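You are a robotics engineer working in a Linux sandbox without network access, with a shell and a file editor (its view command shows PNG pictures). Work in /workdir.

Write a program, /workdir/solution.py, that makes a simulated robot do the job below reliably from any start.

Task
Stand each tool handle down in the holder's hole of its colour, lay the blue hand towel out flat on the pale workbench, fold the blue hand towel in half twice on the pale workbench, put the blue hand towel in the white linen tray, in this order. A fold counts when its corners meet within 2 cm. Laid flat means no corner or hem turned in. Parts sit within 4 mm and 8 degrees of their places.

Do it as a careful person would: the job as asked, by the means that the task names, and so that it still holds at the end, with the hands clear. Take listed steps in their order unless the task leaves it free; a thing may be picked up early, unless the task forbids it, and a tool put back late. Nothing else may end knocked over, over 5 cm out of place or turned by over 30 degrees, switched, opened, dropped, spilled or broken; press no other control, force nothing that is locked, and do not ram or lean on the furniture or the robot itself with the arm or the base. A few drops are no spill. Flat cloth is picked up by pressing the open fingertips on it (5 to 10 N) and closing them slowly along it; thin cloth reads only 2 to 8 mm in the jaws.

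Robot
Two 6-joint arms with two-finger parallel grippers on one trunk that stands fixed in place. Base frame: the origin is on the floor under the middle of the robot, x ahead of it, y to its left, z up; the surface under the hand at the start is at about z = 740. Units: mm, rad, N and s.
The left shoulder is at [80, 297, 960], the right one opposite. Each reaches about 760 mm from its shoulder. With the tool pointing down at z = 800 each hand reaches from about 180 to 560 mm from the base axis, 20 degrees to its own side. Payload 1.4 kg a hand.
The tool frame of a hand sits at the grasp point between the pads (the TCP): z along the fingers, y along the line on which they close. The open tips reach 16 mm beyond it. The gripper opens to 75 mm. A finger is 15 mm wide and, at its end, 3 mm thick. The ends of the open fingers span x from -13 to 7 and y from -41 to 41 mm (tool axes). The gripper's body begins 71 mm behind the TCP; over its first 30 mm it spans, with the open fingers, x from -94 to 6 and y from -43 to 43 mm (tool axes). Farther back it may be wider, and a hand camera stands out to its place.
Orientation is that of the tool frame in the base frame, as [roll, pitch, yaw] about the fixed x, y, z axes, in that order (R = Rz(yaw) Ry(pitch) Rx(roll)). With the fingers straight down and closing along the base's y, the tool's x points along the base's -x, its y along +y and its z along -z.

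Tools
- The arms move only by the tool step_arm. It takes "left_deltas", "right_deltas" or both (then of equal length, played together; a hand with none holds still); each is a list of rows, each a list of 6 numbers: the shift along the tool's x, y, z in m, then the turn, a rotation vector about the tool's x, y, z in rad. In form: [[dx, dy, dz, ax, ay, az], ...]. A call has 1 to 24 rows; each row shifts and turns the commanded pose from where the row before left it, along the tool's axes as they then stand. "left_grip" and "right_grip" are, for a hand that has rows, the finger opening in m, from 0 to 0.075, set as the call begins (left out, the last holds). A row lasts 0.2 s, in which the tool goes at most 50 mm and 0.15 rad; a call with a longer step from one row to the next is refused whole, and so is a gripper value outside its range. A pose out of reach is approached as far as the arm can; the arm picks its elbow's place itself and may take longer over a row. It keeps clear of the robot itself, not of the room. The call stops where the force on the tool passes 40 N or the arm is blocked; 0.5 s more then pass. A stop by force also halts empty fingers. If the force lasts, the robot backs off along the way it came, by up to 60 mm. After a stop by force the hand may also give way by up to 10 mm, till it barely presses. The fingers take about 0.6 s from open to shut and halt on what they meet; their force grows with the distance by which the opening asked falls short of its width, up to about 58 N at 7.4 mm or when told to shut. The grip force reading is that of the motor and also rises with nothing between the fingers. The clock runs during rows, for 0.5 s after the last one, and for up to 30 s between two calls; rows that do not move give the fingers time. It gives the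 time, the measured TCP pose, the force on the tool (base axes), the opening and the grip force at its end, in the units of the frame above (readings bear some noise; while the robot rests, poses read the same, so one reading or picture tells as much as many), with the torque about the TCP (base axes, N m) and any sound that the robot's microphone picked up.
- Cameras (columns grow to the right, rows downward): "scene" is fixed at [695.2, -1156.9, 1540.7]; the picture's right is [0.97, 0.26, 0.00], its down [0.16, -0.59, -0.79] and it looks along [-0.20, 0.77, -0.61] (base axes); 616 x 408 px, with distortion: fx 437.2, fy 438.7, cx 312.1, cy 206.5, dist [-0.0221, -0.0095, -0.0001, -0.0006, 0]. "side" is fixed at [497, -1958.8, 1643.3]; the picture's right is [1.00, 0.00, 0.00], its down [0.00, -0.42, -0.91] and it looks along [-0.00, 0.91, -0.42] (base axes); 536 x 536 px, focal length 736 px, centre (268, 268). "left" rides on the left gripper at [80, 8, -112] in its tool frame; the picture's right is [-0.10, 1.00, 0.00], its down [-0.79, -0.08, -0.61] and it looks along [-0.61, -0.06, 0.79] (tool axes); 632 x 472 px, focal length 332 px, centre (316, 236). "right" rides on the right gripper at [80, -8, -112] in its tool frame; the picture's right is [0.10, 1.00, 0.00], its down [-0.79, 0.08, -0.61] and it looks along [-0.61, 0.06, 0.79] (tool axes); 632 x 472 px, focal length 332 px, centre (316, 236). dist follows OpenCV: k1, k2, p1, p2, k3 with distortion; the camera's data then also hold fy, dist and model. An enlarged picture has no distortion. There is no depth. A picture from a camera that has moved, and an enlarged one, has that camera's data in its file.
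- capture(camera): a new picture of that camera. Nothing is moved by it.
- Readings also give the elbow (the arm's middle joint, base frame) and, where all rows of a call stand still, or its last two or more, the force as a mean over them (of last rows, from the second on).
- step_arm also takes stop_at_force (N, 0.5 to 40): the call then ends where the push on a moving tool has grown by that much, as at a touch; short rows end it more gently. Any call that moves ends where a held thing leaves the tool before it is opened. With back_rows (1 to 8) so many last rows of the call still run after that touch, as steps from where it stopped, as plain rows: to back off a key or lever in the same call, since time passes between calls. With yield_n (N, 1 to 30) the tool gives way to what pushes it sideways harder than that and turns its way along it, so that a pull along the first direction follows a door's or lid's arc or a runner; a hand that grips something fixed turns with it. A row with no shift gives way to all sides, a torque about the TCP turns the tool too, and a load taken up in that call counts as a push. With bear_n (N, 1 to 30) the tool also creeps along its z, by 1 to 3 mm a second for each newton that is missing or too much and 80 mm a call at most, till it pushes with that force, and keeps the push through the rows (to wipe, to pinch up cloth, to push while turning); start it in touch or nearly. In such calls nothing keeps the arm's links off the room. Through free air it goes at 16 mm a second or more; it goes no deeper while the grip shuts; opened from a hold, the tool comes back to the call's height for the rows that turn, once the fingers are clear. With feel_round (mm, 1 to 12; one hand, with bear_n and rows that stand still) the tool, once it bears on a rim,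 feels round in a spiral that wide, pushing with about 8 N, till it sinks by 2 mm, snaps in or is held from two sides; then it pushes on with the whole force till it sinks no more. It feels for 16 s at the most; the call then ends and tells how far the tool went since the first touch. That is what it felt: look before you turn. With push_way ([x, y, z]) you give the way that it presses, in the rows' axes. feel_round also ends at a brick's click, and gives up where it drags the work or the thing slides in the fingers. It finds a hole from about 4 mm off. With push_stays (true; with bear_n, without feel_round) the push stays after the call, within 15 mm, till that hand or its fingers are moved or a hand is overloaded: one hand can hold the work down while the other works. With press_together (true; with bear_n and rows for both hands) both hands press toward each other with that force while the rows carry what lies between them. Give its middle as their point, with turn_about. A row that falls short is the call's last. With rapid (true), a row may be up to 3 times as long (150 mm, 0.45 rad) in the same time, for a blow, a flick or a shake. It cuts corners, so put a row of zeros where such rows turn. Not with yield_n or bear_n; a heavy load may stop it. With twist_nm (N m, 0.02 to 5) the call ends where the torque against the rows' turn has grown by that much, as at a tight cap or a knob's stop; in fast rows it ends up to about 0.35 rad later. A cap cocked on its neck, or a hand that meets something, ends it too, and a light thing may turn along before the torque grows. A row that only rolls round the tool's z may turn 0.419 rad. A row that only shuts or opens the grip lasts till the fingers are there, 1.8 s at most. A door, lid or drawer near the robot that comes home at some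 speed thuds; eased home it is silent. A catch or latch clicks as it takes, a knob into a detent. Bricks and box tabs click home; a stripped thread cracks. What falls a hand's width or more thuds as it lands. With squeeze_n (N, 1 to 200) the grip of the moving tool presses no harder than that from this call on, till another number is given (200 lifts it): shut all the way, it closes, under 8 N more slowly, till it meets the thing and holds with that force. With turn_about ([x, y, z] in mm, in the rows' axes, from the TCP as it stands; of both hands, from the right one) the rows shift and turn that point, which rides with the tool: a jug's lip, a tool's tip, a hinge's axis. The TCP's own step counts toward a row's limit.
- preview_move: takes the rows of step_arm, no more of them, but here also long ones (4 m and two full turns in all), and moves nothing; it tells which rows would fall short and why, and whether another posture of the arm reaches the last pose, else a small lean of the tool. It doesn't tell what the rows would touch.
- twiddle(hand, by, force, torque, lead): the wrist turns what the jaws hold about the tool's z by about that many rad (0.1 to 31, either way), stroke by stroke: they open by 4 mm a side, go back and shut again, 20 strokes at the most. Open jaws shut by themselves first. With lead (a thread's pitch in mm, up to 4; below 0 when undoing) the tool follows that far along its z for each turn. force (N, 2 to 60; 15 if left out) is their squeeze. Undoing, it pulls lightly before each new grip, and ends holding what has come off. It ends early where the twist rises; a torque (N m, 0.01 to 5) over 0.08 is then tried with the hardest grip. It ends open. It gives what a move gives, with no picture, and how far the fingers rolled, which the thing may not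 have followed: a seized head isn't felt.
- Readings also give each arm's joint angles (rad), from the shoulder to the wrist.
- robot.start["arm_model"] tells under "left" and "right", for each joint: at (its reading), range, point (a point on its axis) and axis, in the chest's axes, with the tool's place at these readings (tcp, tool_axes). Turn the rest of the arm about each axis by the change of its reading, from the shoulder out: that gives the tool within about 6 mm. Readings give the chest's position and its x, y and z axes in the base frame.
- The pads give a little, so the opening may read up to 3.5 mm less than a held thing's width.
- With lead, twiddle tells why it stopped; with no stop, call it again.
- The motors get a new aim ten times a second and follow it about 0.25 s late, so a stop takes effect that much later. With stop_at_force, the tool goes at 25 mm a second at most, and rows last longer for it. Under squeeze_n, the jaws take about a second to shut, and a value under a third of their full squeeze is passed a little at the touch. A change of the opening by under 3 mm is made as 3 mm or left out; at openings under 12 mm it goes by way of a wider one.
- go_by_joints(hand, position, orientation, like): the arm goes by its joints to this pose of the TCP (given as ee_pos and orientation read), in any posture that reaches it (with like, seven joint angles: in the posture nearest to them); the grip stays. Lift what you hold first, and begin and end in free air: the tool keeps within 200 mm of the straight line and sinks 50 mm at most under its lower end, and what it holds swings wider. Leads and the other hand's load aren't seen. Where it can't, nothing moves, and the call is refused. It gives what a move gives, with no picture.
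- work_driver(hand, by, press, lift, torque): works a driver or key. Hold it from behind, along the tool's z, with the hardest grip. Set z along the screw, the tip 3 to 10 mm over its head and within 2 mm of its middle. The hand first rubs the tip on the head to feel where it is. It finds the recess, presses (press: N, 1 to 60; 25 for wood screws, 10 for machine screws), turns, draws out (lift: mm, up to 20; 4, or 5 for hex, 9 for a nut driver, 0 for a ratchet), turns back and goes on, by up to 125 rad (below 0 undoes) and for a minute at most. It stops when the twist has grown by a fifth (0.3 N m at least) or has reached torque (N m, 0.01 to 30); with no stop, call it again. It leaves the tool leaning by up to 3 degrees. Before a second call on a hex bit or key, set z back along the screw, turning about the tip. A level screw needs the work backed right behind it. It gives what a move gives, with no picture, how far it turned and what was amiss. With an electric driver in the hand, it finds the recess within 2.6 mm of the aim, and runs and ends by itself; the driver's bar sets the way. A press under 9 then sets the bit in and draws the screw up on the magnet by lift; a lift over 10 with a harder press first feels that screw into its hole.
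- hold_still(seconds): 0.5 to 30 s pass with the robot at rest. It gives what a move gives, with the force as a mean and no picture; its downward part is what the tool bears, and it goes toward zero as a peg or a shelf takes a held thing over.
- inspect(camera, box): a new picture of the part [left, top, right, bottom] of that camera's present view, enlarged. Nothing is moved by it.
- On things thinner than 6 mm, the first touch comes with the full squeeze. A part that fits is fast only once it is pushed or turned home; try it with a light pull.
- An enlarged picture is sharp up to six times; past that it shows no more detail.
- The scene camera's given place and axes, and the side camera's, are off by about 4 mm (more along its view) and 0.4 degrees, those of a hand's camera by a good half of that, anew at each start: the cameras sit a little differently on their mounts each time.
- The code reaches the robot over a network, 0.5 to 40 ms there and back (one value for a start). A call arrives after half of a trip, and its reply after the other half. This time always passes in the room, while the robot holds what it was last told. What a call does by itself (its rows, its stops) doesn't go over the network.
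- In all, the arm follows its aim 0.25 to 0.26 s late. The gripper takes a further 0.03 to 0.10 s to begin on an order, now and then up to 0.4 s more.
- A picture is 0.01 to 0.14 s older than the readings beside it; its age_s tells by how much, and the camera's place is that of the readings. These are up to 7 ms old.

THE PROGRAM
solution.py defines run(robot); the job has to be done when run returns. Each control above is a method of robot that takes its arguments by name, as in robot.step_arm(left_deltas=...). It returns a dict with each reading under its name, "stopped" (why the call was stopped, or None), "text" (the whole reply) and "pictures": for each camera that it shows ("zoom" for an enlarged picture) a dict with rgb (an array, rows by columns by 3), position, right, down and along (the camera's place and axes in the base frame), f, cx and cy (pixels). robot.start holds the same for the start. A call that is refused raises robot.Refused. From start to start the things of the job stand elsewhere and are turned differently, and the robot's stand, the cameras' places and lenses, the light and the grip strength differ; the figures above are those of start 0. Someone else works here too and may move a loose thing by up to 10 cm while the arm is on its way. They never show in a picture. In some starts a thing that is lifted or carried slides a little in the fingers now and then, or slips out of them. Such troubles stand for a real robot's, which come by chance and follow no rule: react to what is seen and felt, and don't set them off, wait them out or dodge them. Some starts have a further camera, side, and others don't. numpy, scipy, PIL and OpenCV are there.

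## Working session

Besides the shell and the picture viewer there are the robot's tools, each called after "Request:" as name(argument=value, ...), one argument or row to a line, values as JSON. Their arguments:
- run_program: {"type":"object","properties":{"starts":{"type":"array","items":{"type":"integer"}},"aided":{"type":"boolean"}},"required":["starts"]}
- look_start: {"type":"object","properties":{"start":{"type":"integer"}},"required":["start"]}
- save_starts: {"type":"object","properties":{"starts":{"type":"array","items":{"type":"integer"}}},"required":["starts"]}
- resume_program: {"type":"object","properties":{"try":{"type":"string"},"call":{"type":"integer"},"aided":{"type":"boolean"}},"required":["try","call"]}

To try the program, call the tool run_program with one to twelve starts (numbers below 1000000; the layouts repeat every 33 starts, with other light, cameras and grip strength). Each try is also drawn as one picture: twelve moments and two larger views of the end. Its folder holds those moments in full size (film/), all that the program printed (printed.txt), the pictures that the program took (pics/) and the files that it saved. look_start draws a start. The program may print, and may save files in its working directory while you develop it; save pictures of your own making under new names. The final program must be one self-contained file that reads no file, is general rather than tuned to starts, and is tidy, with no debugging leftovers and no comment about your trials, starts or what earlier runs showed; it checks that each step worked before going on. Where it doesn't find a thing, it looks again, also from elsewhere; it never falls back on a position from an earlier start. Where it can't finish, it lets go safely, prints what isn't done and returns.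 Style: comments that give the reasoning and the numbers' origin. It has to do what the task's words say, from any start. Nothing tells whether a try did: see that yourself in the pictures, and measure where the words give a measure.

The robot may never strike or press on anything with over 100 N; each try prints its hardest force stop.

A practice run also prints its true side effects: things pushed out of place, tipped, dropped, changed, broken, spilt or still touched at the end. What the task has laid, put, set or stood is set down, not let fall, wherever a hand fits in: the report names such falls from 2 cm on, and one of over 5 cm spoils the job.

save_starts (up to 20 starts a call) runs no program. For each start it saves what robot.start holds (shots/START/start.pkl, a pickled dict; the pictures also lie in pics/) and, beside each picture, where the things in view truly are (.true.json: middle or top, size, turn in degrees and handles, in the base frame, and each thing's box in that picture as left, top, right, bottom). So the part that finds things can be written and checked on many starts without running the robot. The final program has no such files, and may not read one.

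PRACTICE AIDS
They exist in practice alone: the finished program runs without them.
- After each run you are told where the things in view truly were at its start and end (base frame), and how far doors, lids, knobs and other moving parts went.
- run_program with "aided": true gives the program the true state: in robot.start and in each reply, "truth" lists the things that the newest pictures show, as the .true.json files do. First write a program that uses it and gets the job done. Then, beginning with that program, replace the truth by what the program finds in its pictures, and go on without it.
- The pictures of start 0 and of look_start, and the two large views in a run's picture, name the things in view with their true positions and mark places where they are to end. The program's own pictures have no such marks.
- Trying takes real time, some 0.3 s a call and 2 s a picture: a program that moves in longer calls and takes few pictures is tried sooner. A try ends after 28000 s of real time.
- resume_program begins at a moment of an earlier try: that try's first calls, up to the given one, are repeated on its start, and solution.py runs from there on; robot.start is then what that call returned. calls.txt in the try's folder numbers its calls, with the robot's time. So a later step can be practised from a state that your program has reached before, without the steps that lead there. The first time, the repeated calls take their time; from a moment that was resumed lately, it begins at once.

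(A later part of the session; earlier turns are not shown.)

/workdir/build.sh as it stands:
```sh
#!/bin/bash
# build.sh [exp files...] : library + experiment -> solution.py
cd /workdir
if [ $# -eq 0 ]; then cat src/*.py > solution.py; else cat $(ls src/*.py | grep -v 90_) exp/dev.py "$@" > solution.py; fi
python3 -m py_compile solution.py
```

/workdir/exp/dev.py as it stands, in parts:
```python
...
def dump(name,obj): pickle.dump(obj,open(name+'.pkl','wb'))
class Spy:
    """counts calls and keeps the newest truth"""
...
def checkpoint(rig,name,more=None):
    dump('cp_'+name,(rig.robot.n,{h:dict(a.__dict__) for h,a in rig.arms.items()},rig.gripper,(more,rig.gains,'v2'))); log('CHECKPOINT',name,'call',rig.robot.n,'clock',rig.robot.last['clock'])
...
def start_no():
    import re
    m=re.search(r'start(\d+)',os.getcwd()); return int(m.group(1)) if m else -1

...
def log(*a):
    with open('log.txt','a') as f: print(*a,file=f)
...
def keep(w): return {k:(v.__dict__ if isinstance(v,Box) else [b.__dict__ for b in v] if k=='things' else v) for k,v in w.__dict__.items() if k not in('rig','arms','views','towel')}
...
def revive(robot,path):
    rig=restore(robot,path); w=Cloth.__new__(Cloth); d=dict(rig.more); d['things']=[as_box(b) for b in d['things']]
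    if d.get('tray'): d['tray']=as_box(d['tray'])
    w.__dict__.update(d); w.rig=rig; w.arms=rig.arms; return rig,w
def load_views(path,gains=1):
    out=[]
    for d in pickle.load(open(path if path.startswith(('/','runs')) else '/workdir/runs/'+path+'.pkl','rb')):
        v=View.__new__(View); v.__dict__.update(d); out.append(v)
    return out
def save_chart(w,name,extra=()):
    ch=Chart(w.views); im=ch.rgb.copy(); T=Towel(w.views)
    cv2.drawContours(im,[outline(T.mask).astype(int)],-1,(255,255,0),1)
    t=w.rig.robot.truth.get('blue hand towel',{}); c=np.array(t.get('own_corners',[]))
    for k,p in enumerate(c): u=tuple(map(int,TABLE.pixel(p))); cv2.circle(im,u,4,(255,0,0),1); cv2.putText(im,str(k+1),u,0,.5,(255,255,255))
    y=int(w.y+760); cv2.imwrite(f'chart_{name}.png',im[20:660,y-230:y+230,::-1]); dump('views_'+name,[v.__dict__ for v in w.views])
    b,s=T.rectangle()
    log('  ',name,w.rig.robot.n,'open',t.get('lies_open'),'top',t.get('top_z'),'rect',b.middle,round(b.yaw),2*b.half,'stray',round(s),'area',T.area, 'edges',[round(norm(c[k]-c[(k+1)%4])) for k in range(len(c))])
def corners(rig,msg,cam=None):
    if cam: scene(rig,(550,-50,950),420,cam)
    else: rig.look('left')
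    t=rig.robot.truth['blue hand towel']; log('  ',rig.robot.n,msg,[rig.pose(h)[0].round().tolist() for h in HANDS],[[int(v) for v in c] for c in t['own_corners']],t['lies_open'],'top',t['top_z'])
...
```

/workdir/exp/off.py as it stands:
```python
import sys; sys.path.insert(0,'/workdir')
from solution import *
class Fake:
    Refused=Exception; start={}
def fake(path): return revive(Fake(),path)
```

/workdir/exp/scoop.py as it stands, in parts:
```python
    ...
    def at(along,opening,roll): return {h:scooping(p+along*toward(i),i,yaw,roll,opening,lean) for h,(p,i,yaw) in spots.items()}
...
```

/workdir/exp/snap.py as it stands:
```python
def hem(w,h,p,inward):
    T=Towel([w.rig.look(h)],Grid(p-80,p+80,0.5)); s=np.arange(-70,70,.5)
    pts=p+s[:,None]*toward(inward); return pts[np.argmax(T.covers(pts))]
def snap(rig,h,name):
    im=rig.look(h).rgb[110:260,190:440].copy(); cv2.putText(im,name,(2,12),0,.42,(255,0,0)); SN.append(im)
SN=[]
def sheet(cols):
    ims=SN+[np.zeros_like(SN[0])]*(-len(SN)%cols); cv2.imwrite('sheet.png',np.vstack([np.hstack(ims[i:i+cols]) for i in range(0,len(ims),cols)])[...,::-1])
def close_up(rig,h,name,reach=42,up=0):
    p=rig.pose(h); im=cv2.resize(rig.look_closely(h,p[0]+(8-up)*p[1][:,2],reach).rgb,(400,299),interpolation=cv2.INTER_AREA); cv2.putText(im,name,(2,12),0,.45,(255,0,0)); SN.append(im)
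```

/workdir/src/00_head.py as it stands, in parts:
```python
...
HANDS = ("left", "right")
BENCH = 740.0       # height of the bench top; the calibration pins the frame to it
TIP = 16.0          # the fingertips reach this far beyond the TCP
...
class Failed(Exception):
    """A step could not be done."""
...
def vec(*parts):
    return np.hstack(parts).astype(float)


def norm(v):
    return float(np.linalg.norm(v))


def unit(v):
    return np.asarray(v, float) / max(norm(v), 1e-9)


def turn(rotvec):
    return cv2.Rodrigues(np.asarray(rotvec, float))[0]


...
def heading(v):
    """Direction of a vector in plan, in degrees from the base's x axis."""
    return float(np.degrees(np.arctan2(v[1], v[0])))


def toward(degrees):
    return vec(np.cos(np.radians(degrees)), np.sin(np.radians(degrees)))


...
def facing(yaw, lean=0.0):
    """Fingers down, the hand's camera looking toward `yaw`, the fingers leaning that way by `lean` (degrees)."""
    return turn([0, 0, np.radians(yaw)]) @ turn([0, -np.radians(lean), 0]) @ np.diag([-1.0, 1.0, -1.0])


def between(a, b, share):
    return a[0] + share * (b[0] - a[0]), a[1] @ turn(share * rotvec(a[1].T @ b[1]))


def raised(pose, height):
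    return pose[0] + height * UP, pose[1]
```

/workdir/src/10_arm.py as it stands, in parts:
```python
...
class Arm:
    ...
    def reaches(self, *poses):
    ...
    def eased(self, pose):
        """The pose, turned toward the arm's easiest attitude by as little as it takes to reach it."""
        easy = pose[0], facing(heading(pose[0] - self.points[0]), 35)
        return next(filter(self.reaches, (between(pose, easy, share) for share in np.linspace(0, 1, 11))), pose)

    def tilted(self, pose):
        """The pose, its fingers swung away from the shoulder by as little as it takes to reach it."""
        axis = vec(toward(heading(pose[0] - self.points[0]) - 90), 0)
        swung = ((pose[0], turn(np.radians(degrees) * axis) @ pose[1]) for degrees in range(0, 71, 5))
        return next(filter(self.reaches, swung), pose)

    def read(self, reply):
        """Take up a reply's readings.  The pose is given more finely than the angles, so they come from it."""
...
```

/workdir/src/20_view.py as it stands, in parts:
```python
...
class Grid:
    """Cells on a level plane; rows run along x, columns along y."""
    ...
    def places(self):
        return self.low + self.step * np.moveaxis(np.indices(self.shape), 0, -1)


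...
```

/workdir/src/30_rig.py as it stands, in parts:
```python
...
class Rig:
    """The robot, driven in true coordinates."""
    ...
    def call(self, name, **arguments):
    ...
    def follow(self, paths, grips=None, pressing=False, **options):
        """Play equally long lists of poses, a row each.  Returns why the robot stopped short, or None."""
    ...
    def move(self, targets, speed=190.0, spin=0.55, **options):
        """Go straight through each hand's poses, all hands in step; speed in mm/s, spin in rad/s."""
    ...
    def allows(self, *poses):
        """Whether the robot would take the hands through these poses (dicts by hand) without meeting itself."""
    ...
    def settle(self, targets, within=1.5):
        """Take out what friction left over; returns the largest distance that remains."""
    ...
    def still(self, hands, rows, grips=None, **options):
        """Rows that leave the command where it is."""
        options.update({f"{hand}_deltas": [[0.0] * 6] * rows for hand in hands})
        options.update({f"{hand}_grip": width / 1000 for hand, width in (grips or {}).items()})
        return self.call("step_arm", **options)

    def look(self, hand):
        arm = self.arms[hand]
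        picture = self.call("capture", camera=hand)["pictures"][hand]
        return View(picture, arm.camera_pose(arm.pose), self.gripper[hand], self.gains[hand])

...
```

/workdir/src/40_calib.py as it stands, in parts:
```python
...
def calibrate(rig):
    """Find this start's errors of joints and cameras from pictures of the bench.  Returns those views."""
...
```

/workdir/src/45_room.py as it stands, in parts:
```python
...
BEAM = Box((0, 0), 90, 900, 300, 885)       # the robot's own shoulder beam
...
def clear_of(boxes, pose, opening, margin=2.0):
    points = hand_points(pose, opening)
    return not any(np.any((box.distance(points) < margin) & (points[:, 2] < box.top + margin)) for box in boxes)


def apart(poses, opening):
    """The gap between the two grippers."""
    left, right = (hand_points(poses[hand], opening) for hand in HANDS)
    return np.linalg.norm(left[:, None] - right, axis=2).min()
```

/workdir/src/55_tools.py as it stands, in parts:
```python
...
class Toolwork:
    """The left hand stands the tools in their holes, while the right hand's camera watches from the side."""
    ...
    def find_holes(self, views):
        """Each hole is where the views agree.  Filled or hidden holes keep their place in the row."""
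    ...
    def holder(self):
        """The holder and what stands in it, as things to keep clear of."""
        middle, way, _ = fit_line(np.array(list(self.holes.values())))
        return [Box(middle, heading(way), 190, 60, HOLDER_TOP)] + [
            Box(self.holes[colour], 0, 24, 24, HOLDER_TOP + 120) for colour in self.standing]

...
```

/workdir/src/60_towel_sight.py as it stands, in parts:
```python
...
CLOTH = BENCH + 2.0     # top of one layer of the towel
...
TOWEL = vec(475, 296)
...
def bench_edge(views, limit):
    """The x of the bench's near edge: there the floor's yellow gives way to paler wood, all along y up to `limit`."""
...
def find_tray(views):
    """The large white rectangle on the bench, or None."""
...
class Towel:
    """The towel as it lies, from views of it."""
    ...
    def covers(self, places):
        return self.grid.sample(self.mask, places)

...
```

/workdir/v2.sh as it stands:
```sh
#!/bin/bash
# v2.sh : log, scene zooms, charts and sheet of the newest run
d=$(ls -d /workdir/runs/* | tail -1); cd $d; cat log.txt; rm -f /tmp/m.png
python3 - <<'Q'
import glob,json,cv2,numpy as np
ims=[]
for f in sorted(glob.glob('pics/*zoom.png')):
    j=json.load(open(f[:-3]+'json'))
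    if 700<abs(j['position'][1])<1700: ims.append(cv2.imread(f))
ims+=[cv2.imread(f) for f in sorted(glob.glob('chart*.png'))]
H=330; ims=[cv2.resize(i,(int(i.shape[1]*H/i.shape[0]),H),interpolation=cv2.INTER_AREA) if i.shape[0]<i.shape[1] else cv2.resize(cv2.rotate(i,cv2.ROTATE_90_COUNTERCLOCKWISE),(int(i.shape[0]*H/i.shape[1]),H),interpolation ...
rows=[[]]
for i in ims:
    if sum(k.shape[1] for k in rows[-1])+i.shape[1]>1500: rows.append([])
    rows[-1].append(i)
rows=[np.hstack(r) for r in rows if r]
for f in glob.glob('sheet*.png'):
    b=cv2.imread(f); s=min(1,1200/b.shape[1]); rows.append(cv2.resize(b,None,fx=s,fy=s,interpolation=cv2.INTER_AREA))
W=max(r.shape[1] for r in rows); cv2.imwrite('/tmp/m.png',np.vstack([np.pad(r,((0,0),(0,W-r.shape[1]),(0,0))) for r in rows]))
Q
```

View /tmp/m.png

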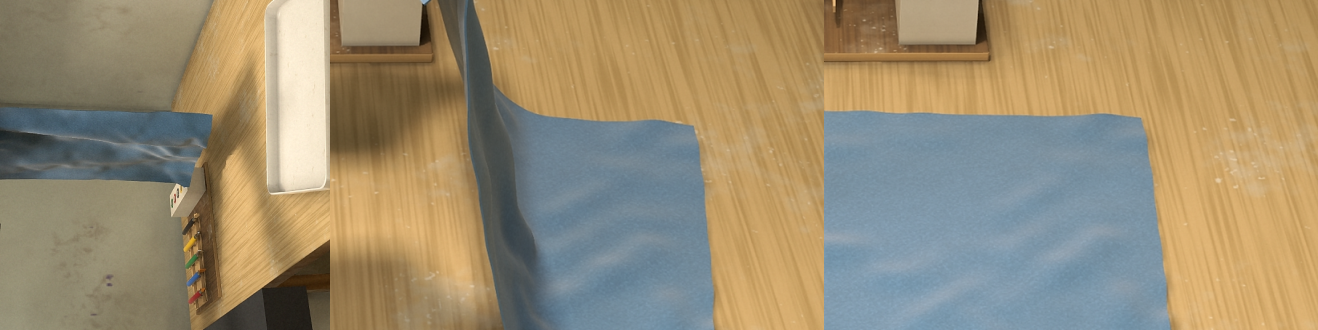

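```bash
cd /workdir; cp src/65_towel.py exp/old65.txt; cat > src/65_towel.py <<'P'


# ---------------------------------------------------------------- handling cloth

# Where the left hand goes to look at the towel: x, offset from the middle of the free strip, z, yaw, lean.
# The right hand goes to the mirrored places.
TOWEL_LOOKOUTS = [(320, 190, 965, -80, -10), (290, 140, 990, -8, 0), (480, 140, 1000, -15, 27)]
SIDE = {"left": 1.0, "right": -1.0}
INSET = 16.0        # from a corner to the middle of the fingers, whose ends are 15 mm wide
# A scoop takes up a hem with a pleat only 15 mm high, which falls open again; a higher one topples and tucks the
# hem in.  One finger starts on the bench beside the hem, the other on the cloth, and they meet half way.
# Its stages: how far the outer finger is past the hem, and the opening.
SCOOP = [(-4, 37), (2, 25), (7.5, 14), (14.5, 0)]
HOLDS = 1.2         # the least opening that a pleat reads; empty fingers read up to 0.4


def lifted(poses, height):
    return {hand: raised(pose, height) for hand, pose in poses.items()}


def pitched(inward, degrees):
    """The turn that swings the fingers from straight down toward the heading `inward`."""
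    return turn(np.radians(degrees) * vec(toward(inward - 90), 0))


class Grip:
    """How a hand stands to a hem: its yaw from the heading `inward`, which points into the cloth, and its lean."""

    def __init__(self, place, inward, yaw, lean, thick):
        self.place, self.inward, self.yaw, self.lean, self.thick = place, inward, yaw, lean, thick

    def turned(self, inward, pitch):
        return pitched(inward, pitch) @ facing(inward + self.yaw, self.lean)

    def scooping(self, past, opening):
        """The outer fingertip is on the bench; the hand is pitched so that the inner one is on top of the cloth."""
        rotation = self.turned(self.inward, np.degrees(self.thick / SCOOP[0][1]) + 1)
        across = rotation[:, 1] * np.sign(rotation[:2, 1] @ toward(self.inward))
        tip = vec(self.place + past * toward(self.inward), BENCH + 7 * abs(np.sin(np.radians(self.lean))))
        return tip - TIP * rotation[:, 2] + across * opening / 2, rotation


class Cloth:
    """What the hands can do with cloth on the free strip of bench between the tool board and the tray."""

    def __init__(self, rig, views, things):
        self.rig, self.arms = rig, rig.arms
        self.things = things                        # what the hands have to keep clear of, the holder first
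        self.limit = things[0].middle[1] - 105      # the board reaches this far from the holder's middle
        self.edge = bench_edge(views, self.limit - 20)
        self.tray = find_tray(views)
        self.y = self.limit - 50 - TOWEL[1] / 2     # the middle of the strip

    # ---- moving

    def go(self, *poses, **options):
        """Move the hands through poses, each a dict by hand; being stopped on the way fails the step."""
        trouble = self.rig.move({hand: [pose[hand] for pose in poses] for hand in poses[0]}, **options)
        if trouble:
            raise Failed(trouble)

    def abreast(self, x, z, lean, width, yaw=0.0):
        """Both hands side by side over the strip, turned in by `yaw`."""
        return {hand: arm.eased((vec(x, self.y + SIDE[hand] * width / 2, z), facing(-SIDE[hand] * yaw, lean)))
                for hand, arm in self.arms.items()}

    def clear(self, poses, opening=SCOOP[0][1]):
        """Whether the hands reach these poses and touch neither each other nor anything on the bench."""
        boxes = self.things + [BEAM] + ([self.tray] if self.tray else [])
        return (all(clear_of(boxes, pose, opening, 8) and self.arms[hand].reaches(pose) for hand, pose in poses.items())
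                and (len(poses) == 1 or apart(poses, opening) > 27))

    def roomy(self, poses):
        """Poses above these, high enough to clear the standing tools and wide enough apart for the hands to turn."""
        gap = (poses["left"][0] - poses["right"][0])[:2]
        spread = unit(gap) * max(0, 320 - norm(gap)) / 2
        points = {hand: vec(pose[0][:2] + SIDE[hand] * spread, 0) for hand, pose in poses.items()}
        return {hand: self.arms[hand].eased((np.maximum(points[hand], vec(285, -np.inf, max(935, pose[0][2]))), pose[1]))
                for hand, pose in poses.items()}

    def here(self):
        return {hand: self.rig.pose(hand) for hand in HANDS}

    def hover(self, poses, opening=75):
        """Bring empty hands to poses near the bench."""
        self.go(self.roomy(self.here()), self.roomy(poses), poses, grips=dict.fromkeys(HANDS, opening))

    # ---- looking

    def survey(self):
        self.views = []
        self.go(self.roomy(self.here()), grips=dict.fromkeys(HANDS, 75))
        for x, aside, z, yaw, lean in TOWEL_LOOKOUTS:
            self.go(self.abreast(x, z, lean, 2 * aside, -yaw))
            self.views += [self.rig.look(hand) for hand in HANDS]
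        return Towel(self.views)

    def close_by(self, hand, place, z=CLOTH):
        """The part of the towel round a place, as that hand sees it now."""
        return Towel([self.rig.look(hand)], Grid(place - 100, place + 100, 0.5), z)

    # ---- taking hold

    def press(self, poses, force):
        """Set the fingertips down at these poses and bear on them."""
        self.go(lifted(poses, 12), speed=90)
        self.rig.settle(lifted(poses, 12), 2.0)
        self.go(lifted(poses, 2), speed=50)
        self.rig.still(poses, 5, bear_n=force)

    def let_up(self, poses, height):
        """Lift after pressing, which has left the command some 20 mm too deep.  The robot may take the cloth's
        settling in the fingers for a slip and stop once."""
        for hand in poses:
            self.arms[hand].command = self.arms[hand].q.copy()
        if self.rig.move(lifted(poses, height + 20), speed=90):
            self.go(lifted(poses, height), speed=90)

    def slide(self, hand, start, end):
        """Draw the cloth over the bench under one hand's fingertips: it slides more easily on wood than on them."""
        other = next(other for other in HANDS if other != hand)
        yaw = heading(end - self.arms[hand].points[0][:2])
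        for swerve, lean in itertools.product((-30, -50, 0), (0, -12, 12, -24, 24)):
            rotation = facing(yaw + swerve * SIDE[hand], lean)
            first, last = ({hand: (vec(place, CLOTH + 3) - TIP * rotation[:, 2], rotation)} for place in (start, end))
            if all(self.clear(poses, 16) for poses in (first, last, lifted(first, 50))):
                break
        else:
            raise Failed("the fingers can't get at the towel to draw it")
        aside = self.abreast(330, 950, 10, 620)[other]
        self.hover({**lifted(first, 50), other: aside}, 16)
        self.press(first, 4)
        rows = int(norm(end - start) / 16) + 1
        self.rig.follow({hand: [between(first[hand], last[hand], (k + 1) / rows) for k in range(rows)]}, pressing=True, bear_n=4)
        self.let_up({hand: self.rig.pose(hand)}, 50)

    def plan_grips(self, spots, thick, flips=(0,)):
        """The most natural grips on a hem that the robot can make, or None.  `spots` gives a point on the hem and
        the inward heading for each hand.  Unflipped, the hands face each other, leaning apart to make room."""
        options = {hand: [] for hand in spots}
        for hand, flip, swerve, lean in itertools.product(spots, flips, (0, 8, -8, 16, -16), (8, 0, 16, 24, -8, -16, -24)):
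            grip = Grip(*spots[hand], flip + swerve - 90 * SIDE[hand], lean, thick)
            pose = grip.scooping(*SCOOP[0])
            if self.clear({hand: pose}) and self.clear({hand: raised(pose, 75)}, 75):
                options[hand].append((abs(swerve) / 6 + ((lean - 5) / 14) ** 2 + flip / 180, grip, pose))
        previews = 0
        for choice in sorted(itertools.product(*options.values()), key=lambda choice: sum(option[0] for option in choice)):
            poses = {hand: option[2] for hand, option in zip(spots, choice)}
            if len(poses) == 1:
                return {hand: choice[0][1] for hand in spots}
            if apart(poses, SCOOP[0][1]) > 28 + 2 * previews:
                previews += 1
                if self.rig.allows(self.roomy(self.here()), self.roomy(poses), lifted(poses, 75), poses):
                    return {hand: option[1] for hand, option in zip(spots, choice)}
        return None

    def scoop(self, grips):
        """Take up the hem.  Returns the hands that hold it."""
        stages = [{hand: grip.scooping(*stage) for hand, grip in grips.items()} for stage in SCOOP]
        self.go(lifted(stages[0], 40), grips=dict.fromkeys(grips, SCOOP[0][1]))
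        self.press(stages[0], 8)
        for (before, after), (_, opening) in zip(itertools.pairwise(stages), SCOOP[1:]):
            options = {f"{hand}_grip": opening / 1000 for hand in grips}
            for hand, (point, rotation) in before.items():
                # The fingers drag the hand about as they close; most of that is taken back at each stage.
                shift = after[hand][0] - point + 0.6 * vec((point - self.rig.pose(hand)[0])[:2], 0)
                options[f"{hand}_deltas"] = [[*(rotation.T @ shift / 3000), 0, 0, 0]] * 3
            self.rig.call("step_arm", bear_n=8, **options)
        self.let_up(stages[-1], 35)
        return [hand for hand in grips if self.arms[hand].opening > HOLDS]

    def release(self, hands):
        self.rig.still(hands, 4, grips=dict.fromkeys(hands, 50))
        self.go({hand: self.arms[hand].tilted(raised(self.rig.pose(hand), 60)) for hand in hands}, speed=80)
P
cat > exp/lay.py <<'P'
S=SIDE
def near_pair(T):
    cs=T.corners; n=len(T.rim)
    pairs=[(a.flaw+b.flaw+abs((b.index-a.index)%n-290)/30+(a.point[0]+b.point[0])/400,a,b) for a in cs for b in cs if a is not b]
    return min(pairs,key=lambda p:p[0])[1:]
def spot(h,c):
    along=c.ahead if h=='left' else c.behind
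    return c.point+INSET*along,heading(along)+90*S[h]
def take(w,cs,thick=1.6,flips=(0,)):
    grips=w.plan_grips({h:spot(h,c) for h,c in cs.items()},thick,flips)
    log('  grips',grips and [(g.place,round(g.inward),g.yaw,g.lean) for g in grips.values()])
    w.hover({h:raised(g.scooping(*SCOOP[0]),75) for h,g in grips.items()})
    for h,g in grips.items():
        T=w.close_by(h,cs[h].point); c=min(T.corners,key=lambda c:norm(c.point-cs[h].point)); p,i=spot(h,c)
        line=p+np.arange(-30,30,.5)[:,None]*toward(i); g.place=line[np.argmax(T.covers(line))]; log('   ',h,c.point,round(c.angle),round(c.flaw,1),g.place,round(i))
    held=w.scoop(grips); log('  held',[w.arms[h].opening for h in HANDS]); assert len(held)==2
    return grips
def hp(w,x,z,pitch,width,lean=8,y=None,yaw=0):
    Z=turn([0,0,np.radians(yaw)]); y=w.y if y is None else y
    return {h:(vec(x,y,z)+Z@vec(0,S[h]*width/2,0),Z@turn([0,-np.radians(pitch),0])@facing(-90*S[h],lean)) for h in HANDS}
def stretch(w,held,width):
    for width in np.arange(width,TOWEL[1],10):
        w.go(held(width),speed=60); reached=norm(w.rig.pose('left')[0]-w.rig.pose('right')[0])
        if reached<width-9: break
    return reached
def swing_lay(w,width,z0=1188):
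    rig=w.rig; at=lambda x,z,p:hp(w,x,z,p,width); far=700
    w.go(at(310,900,5),at(340,1020,35),at(420,1150,65),at(far-195,z0+30,92),speed=150)
    width=stretch(w,lambda k:hp(w,far-195,z0+25,95,k),width+8); w.width=width; log('  width',width)
    rig.call('hold_still',seconds=2); corners(rig,'hang'); checkpoint(rig,'hang',keep(w))
    rows=[(-130,25,95),(-65,25,95),(0,25,95),(0,10,95),(-8,-28,92),(-45,-50,88),(-90,-72,84),(-135,-100,78),(-175,-135,70)]
    P=[at(far+dx,z0+dz,p) for dx,dz,p in rows]
    t=rig.follow({h:[p[h] for p in P] for h in HANDS},rapid=True); corners(rig,f'foot {t}')
    near=max(w.edge+40,250)
    w.go(at(near+70,835,15),at(near+30,790,5),at(near,781,0),speed=130); corners(rig,'laid'); [close_up(rig,h,'down') for h in HANDS]; checkpoint(rig,'laid',keep(w))
    w.release(HANDS); [close_up(rig,h,'free',60,-60) for h in HANDS]
def begin(robot):
    rig=Rig(Spy(robot)); views=calibrate(rig); checkpoint(rig,'cal'); dump('views_cal',[w.__dict__ for w in views])
    tw=Toolwork(rig,views); tw.find_holes(views); return rig,Cloth(rig,views,tw.holder())
def first_pass(w,T):
    rig=w.rig; a,b=near_pair(T); off=38*(a.ahead+a.behind)
    w.slide('left',a.point+off,vec(max(w.edge+55,255),w.y+147)+off)
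    T=w.survey(); save_chart(w,'0'); checkpoint(rig,'slid',keep(w)); a,b=near_pair(T)
    take(w,{'left':a,'right':b}); [close_up(rig,h,'held') for h in HANDS]
    swing_lay(w,245); sheet(6)
    T=w.survey(); save_chart(w,'1'); checkpoint(rig,'flat',keep(w)); return T
P
cat > exp/t41.py <<'P'
def main(robot):
    n=start_no(); rig,w=revive(robot,f'057_start{n}/cp_p0'); first_pass(w,Towel(load_views(f'057_start{n}/views_0')))
P
sed -i 's/^def on_bench.*$//' exp/dev.py
./build.sh exp/snap.py exp/lay.py exp/t41.py; cat > /tmp/r.py <<'P'
exec(open('/workdir/exp/off.py').read())
for n in (198,199):
    rig,w=fake(f'057_start{n}/cp_p0'); at=lambda x,z,p:hp(w,x,z,p,252)
    print([w.clear(at(*a)) for a in [(310,900,5),(340,1020,35),(420,1150,65),(505,1218,92),(700,1213,95),(692,1160,92),(525,1053,70),(320,835,15),(250,781,0)]])
P
python3 /tmp/r.py
```

```text
[np.True_, np.True_, np.True_, np.True_, np.True_, np.True_, np.True_, np.True_, np.True_]
[np.True_, np.True_, np.True_, np.True_, np.True_, np.True_, np.True_, np.True_, np.True_]
```

Request:
resume_program(
  try="057_start199",
  call=33,
  aided=true,
)

```text
start 199: the program ran to its end; ended at 84 s after 26 calls; force stops 0; side effects: none; picture: runs/076_start199/film.png
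truly, at the start (base frame, mm): clay tool holder middle [512.0, 290.0, 771.0], turned -90.0 degrees; red round brush middle [252.0, 295.0, 767.0], turned 135.0 degrees; blue flat brush middle [297.0, 296.0, 767.0], turned 135.0 degrees; green loop tool middle [342.0, 293.0, 767.0], turned 134.0 degrees; yellow ball tool middle [387.0, 295.0, 767.0], turned 139.0 degrees; black paddle tool middle [432.0, 294.0, 767.0], turned 137.0 degrees; blue hand towel middle [371.0, -108.0, 757.0], its own corners [[438.0, -85.0, 741.0], [466.0, -171.0, 789.0], [339.0, -223.0, 741.0], [176.0, -31.0, 734.0]], 35% lying open; pale workbench top [532.0, -100.0, 740.0], turned -90.0 degrees; kit tray top [396.0, -505.0, 744.0], turned -87.0 degrees; tool rest middle [342.0, 324.0, 757.0], turned -90.0 degrees; tool board middle [387.0, 290.0, 744.0], turned -90.0 degrees
truly, at the end (base frame, mm): clay tool holder middle [512.0, 290.0, 771.0], turned -90.0 degrees; red round brush middle [252.0, 295.0, 767.0], turned 135.0 degrees; blue flat brush middle [297.0, 296.0, 767.0], turned 135.0 degrees; green loop tool middle [342.0, 293.0, 767.0], turned 134.0 degrees; yellow ball tool middle [387.0, 295.0, 767.0], turned 139.0 degrees; black paddle tool middle [432.0, 294.0, 767.0], turned 137.0 degrees; blue hand towel middle [374.0, -63.0, 755.0], its own corners [[438.0, -83.0, 742.0], [466.0, -171.0, 789.0], [221.0, -143.0, 741.0], [272.0, 147.0, 741.0]], 42% lying open; pale workbench top [532.0, -100.0, 740.0], turned -90.0 degrees; kit tray top [396.0, -505.0, 744.0], turned -87.0 degrees; tool board middle [387.0, 290.0, 744.0], turned -90.0 degrees; tool rest middle [342.0, 324.0, 757.0], turned -90.0 degrees; white linen tray middle [396.0, -505.0, 755.0], turned -87.0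 degrees
EXC Failed('out of reach') [('main', 1570), ('first_pass', 1566), ('take', 1538), ('scoop', 1331), ('go', 1231)]
```

```bash
cd /workdir; ./v2.sh
```

```text
   0 54 open 0.42 top 789.0 rect [366.9 -18.4] -7 [269.6 276.1] stray 104 area 56861.0 edges [104, 251, 294, 284]
CHECKPOINT slid call 54 clock 76.1
  grips [(array([265.5, 129.8]), -25, -90.0, 8), (array([ 222.3, -125.5]), -3, 90.0, 8)]
    left [269.1 147.4] 82 0.8 [262.2 132.9] -24
    right [ 218.2 -139.8] 91 0.2 [ 219.1 -123.8] -3
   ! 59 ["right hand out of reach, approached as far as the arm can: row 1 (row 1: the arm would meet the robot's body; short by 25.0 mm and 0.0 rad)"]
```

View /tmp/m.png

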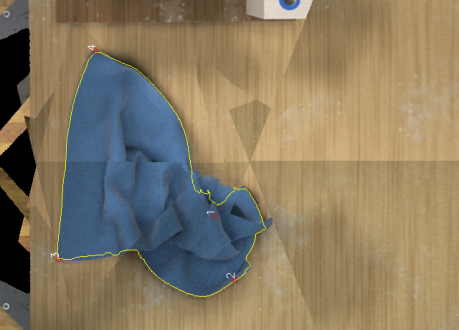

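```bash
cd /workdir && ls && wc -l src/*.py && cat src/00_head.py src/10_arm.py
```

```text
__pycache__
build.sh
exp
m2.sh
mont.py
n.sh
pics
runs
shots
solution.py
src
start0
v.sh
v2.sh
w.sh
   86 src/00_head.py
  156 src/10_arm.py
   92 src/20_view.py
  119 src/30_rig.py
  145 src/40_calib.py
   44 src/45_room.py
  119 src/50_tool_sight.py
  286 src/55_tools.py
  124 src/60_towel_sight.py
  174 src/65_towel.py
 1345 total
"""Stand five clay tools in their holder, then spread, fold twice and put away a hand towel.

Units are mm, rad and N in the robot's base frame.  A pose is a pair (point, rotation matrix).
"""
import itertools

import cv2
import numpy as np
from scipy import ndimage, optimize

HANDS = ("left", "right")
BENCH = 740.0       # height of the bench top; the calibration pins the frame to it
TIP = 16.0          # the fingertips reach this far beyond the TCP
UP = np.array([0.0, 0.0, 1.0])


class Failed(Exception):
    """A step could not be done."""


class OutOfReach(Failed):
    """No posture of the arm gives the pose."""


# ---------------------------------------------------------------- geometry

def vec(*parts):
    return np.hstack(parts).astype(float)


def norm(v):
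    return float(np.linalg.norm(v))


def unit(v):
    return np.asarray(v, float) / max(norm(v), 1e-9)


def turn(rotvec):
    return cv2.Rodrigues(np.asarray(rotvec, float))[0]


def rotvec(rotation):
    axis = 0.5 * vec(rotation[2, 1] - rotation[1, 2], rotation[0, 2] - rotation[2, 0], rotation[1, 0] - rotation[0, 1])
    sine, cosine = norm(axis), 0.5 * (np.trace(rotation) - 1)
    if sine < 1e-4 and cosine < 0:
        return cv2.Rodrigues(np.ascontiguousarray(rotation))[0].ravel()
    return unit(axis) * np.arctan2(sine, cosine)


def heading(v):
    """Direction of a vector in plan, in degrees from the base's x axis."""
    return float(np.degrees(np.arctan2(v[1], v[0])))


def toward(degrees):
    return vec(np.cos(np.radians(degrees)), np.sin(np.radians(degrees)))


def wrap(degrees):
    return (degrees + 180.0) % 360.0 - 180.0


def cross(a, b):
    return a[..., 0] * b[..., 1] - a[..., 1] * b[..., 0]


def fit_line(points):
    """A point on the line, its direction from first to last, and the points' scatter about it."""
    middle = points.mean(axis=0)
    spread, axes = np.linalg.svd(points - middle, full_matrices=False)[1:]
    return middle, axes[0] * np.sign(axes[0] @ (points[-1] - points[0])), spread[1] / np.sqrt(len(points))


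def facing(yaw, lean=0.0):
    """Fingers down, the hand's camera looking toward `yaw`, the fingers leaning that way by `lean` (degrees)."""
    return turn([0, 0, np.radians(yaw)]) @ turn([0, -np.radians(lean), 0]) @ np.diag([-1.0, 1.0, -1.0])


def between(a, b, share):
    return a[0] + share * (b[0] - a[0]), a[1] @ turn(share * rotvec(a[1].T @ b[1]))


def raised(pose, height):
    return pose[0] + height * UP, pose[1]


# ---------------------------------------------------------------- the arms

class Arm:
    """Kinematics of one arm: as its motors read (nominal), and as it truly stands."""

    JOINTS = [0, 1, 3, 4, 5, 6]     # the third of the seven listed joints is a dummy
    # Measured on this arm: how far each motor trails its command (friction), how far the link trails
    # the motor (gear play), and how far it bends per N m of its own weight.
    FRICTION = np.array([5.0, 12.0, 12.0, 7.0, 6.0, 6.0]) * 1e-3
    PLAY = np.radians([0.15, 0.06, 0.02, 0.08, 0.06, 0.10])
    FLEX = np.radians([0.0, 0.04, 0.10, 0.50, 0.85, 0.50])
    MASSES = np.array([1.2, 1.0, 0.45, 0.4, 0.7])       # kg, upper arm to gripper
    # Spread of the errors that differ at each start: joint zeros, the base's shift and tilt,
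    # the camera's shift and turn on its mount.
    SPREAD = vec(np.radians([0.3, 0.4, 0.4, 3.0, 3.0, 3.0]), [12.0] * 3, np.radians([0.4, 0.6]),
                 [2.5] * 3, np.radians([0.25] * 3))

    def __init__(self, hand, start):
        model = start["arm_model"][hand]
        self.hand = hand
        self.side = 1.0 if hand == "left" else -1.0
        self.zero = np.array(model["at"])[self.JOINTS]
        self.limits = np.array(model["range"])[self.JOINTS]
        self.axes = np.array([unit(model["axis"][j]) for j in self.JOINTS])
        self.points = np.array(model["point"])[self.JOINTS] + start["chest position"]
        self.home = vec(model["tcp"]) + start["chest position"], turn(rotvec(np.array(model["tool_axes"]).T))
        self.errors = np.zeros(len(self.SPREAD))
        self.read(start)
        self.command = self.q.copy()        # the joint angles that the motors are told, as far as known
        self.picture = picture = start["pictures"][hand]
        point, rotation = self.chain(self.q)[:2]
        self.mount = rotation.T @ (picture["position"] - point), turn(rotvec(rotation.T @ camera_axes(picture)))

    def chain(self, q):
        """TCP point and rotation, and each joint's point and axis, for these angles."""
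        rotation, shift = np.eye(3), np.zeros(3)
        points, axes = np.empty((6, 3)), np.empty((6, 3))
        for j in range(6):
            points[j], axes[j] = rotation @ self.points[j] + shift, rotation @ self.axes[j]
            rotation = rotation @ turn(self.axes[j] * (q[j] - self.zero[j]))
            shift = points[j] - rotation @ self.points[j]
        return rotation @ self.home[0] + shift, rotation @ self.home[1], points, axes

    def bend(self, q):
        tcp, _, points, axes = self.chain(q)
        centres = np.array([(points[1] + points[2]) / 2, (points[2] + points[3]) / 2, (points[3] + points[4]) / 2,
                            points[5], 0.6 * points[5] + 0.4 * tcp])
        torque = np.zeros(6)
        for j in range(1, 6):
            lever = self.MASSES[j - 1:] @ (centres[j - 1:] - points[j])
            torque[j] = 9.81e-3 * (lever[0] * axes[j, 1] - lever[1] * axes[j, 0])
        return self.FLEX * torque

    def links(self):
        """Link angles as they stand now, but for the unknown joint zeros."""
        return self.q + self.bend(self.q) - self.PLAY * np.clip((self.command - self.q) / self.FRICTION, -1, 1)

    def true_pose(self, links, errors=None):
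        errors = self.errors if errors is None else errors
        point, rotation = self.chain(links + errors[:6])[:2]
        tilt = turn(vec(errors[9:11], 0))
        return tilt @ (point - self.points[0]) + self.points[0] + errors[6:9], tilt @ rotation

    def true_mount(self, errors=None):
        errors = self.errors if errors is None else errors
        return self.mount[0] + errors[11:14], turn(errors[14:17]) @ self.mount[1]

    def camera_pose(self, pose, errors=None):
        offset, axes = self.true_mount(errors)
        return pose[0] + pose[1] @ offset, pose[1] @ axes

    @property
    def pose(self):
        return self.true_pose(self.links())

    def invert(self, pose, q):
        """Newton's method on the nominal chain, from the posture q."""
        q = q.copy()
        for _ in range(25):
            point, rotation, points, axes = self.chain(q)
            miss = vec(pose[0] - point, 200 * rotvec(pose[1] @ rotation.T))
            if norm(miss) < 0.02:
                return q
            jacobian = np.vstack([np.cross(axes, point - points).T, 200 * axes.T])
            step = np.linalg.solve(jacobian.T @ jacobian + 4 * np.eye(6), jacobian.T @ miss)
            q += step * min(1.0, 0.5 / np.abs(step).max())
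        raise OutOfReach(f"the {self.hand} hand can't reach {np.round(pose[0])}")

    def solve(self, pose, seed=None, margin=0.03):
        """Motor angles that truly put the TCP at the pose."""
        tilt = turn(vec(self.errors[9:11], 0))
        nominal = tilt.T @ (pose[0] - self.points[0] - self.errors[6:9]) + self.points[0], tilt.T @ pose[1]
        q = self.invert(nominal, self.q if seed is None else seed) - self.errors[:6]
        q[5] = np.radians(wrap(np.degrees(q[5])))
        q -= self.bend(q)
        # The elbow is straight at 0.24 rad; near there the hand can no longer be steered.
        if q[2] < 0.45 or np.any(q < self.limits[:, 0] + margin) or np.any(q > self.limits[:, 1] - margin):
            raise OutOfReach(f"the {self.hand} hand can't reach {np.round(pose[0])}")
        return q

    def reaches(self, *poses):
        q = vec(0.4, 0.4, 1.6, 1.0, 1.57, 0.2)      # a middling posture
        try:
            for pose in poses:
                q = self.solve(pose, q, margin=0.07)
        except OutOfReach:
            return False
        return True

    def eased(self, pose):
        """The pose, turned toward the arm's easiest attitude by as little as it takes to reach it."""
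        easy = pose[0], facing(heading(pose[0] - self.points[0]), 35)
        return next(filter(self.reaches, (between(pose, easy, share) for share in np.linspace(0, 1, 11))), pose)

    def tilted(self, pose):
        """The pose, its fingers swung away from the shoulder by as little as it takes to reach it."""
        axis = vec(toward(heading(pose[0] - self.points[0]) - 90), 0)
        swung = ((pose[0], turn(np.radians(degrees) * axis) @ pose[1]) for degrees in range(0, 71, 5))
        return next(filter(self.reaches, swung), pose)

    def read(self, reply):
        """Take up a reply's readings.  The pose is given more finely than the angles, so they come from it."""
        roll, pitch, yaw = reply[f"{self.hand}_orientation"]
        pose = vec(reply[f"{self.hand}_ee_pos"]), turn([0, 0, yaw]) @ turn([0, pitch, 0]) @ turn([roll, 0, 0])
        self.q = np.array(reply[f"{self.hand}_joint angles"])[self.JOINTS]
        try:
            self.q = self.invert(pose, self.q)
        except OutOfReach:
            pass
        self.opening = reply[f"{self.hand}_opening"]
        self.force = vec(reply.get(f"{self.hand}_mean force", reply[f"{self.hand}_force"]))

    def commands(self, poses):
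        """Motor commands along the poses, each joint led by its friction and play the way that it moves."""
        known = {-1: self.q}
        for k, pose in enumerate(poses):
            try:
                known[k] = self.solve(pose, known[max(known)])
            except OutOfReach:      # a stretch that is out of reach is bridged in the joints
                if k == len(poses) - 1:
                    raise
        angles = np.array([np.interp(range(len(poses)), list(known), joint) for joint in zip(*known.values())]).T
        q, lead, out = self.q, self.command - self.q, []
        for ahead in angles:
            moves = np.abs(ahead - q) > self.PLAY + 0.0008
            lead = np.where(moves, (self.FRICTION + self.PLAY) * np.sign(ahead - q), lead)
            q = np.where(moves, ahead, q)
            out.append(q + lead)
        return out

    def row(self, a, b):
        """The row of step_arm that takes the command from the angles a to b."""
        (p, r), (p2, r2) = self.chain(a)[:2], self.chain(b)[:2]
        return vec(r.T @ (p2 - p) / 1000, rotvec(r.T @ r2))
```

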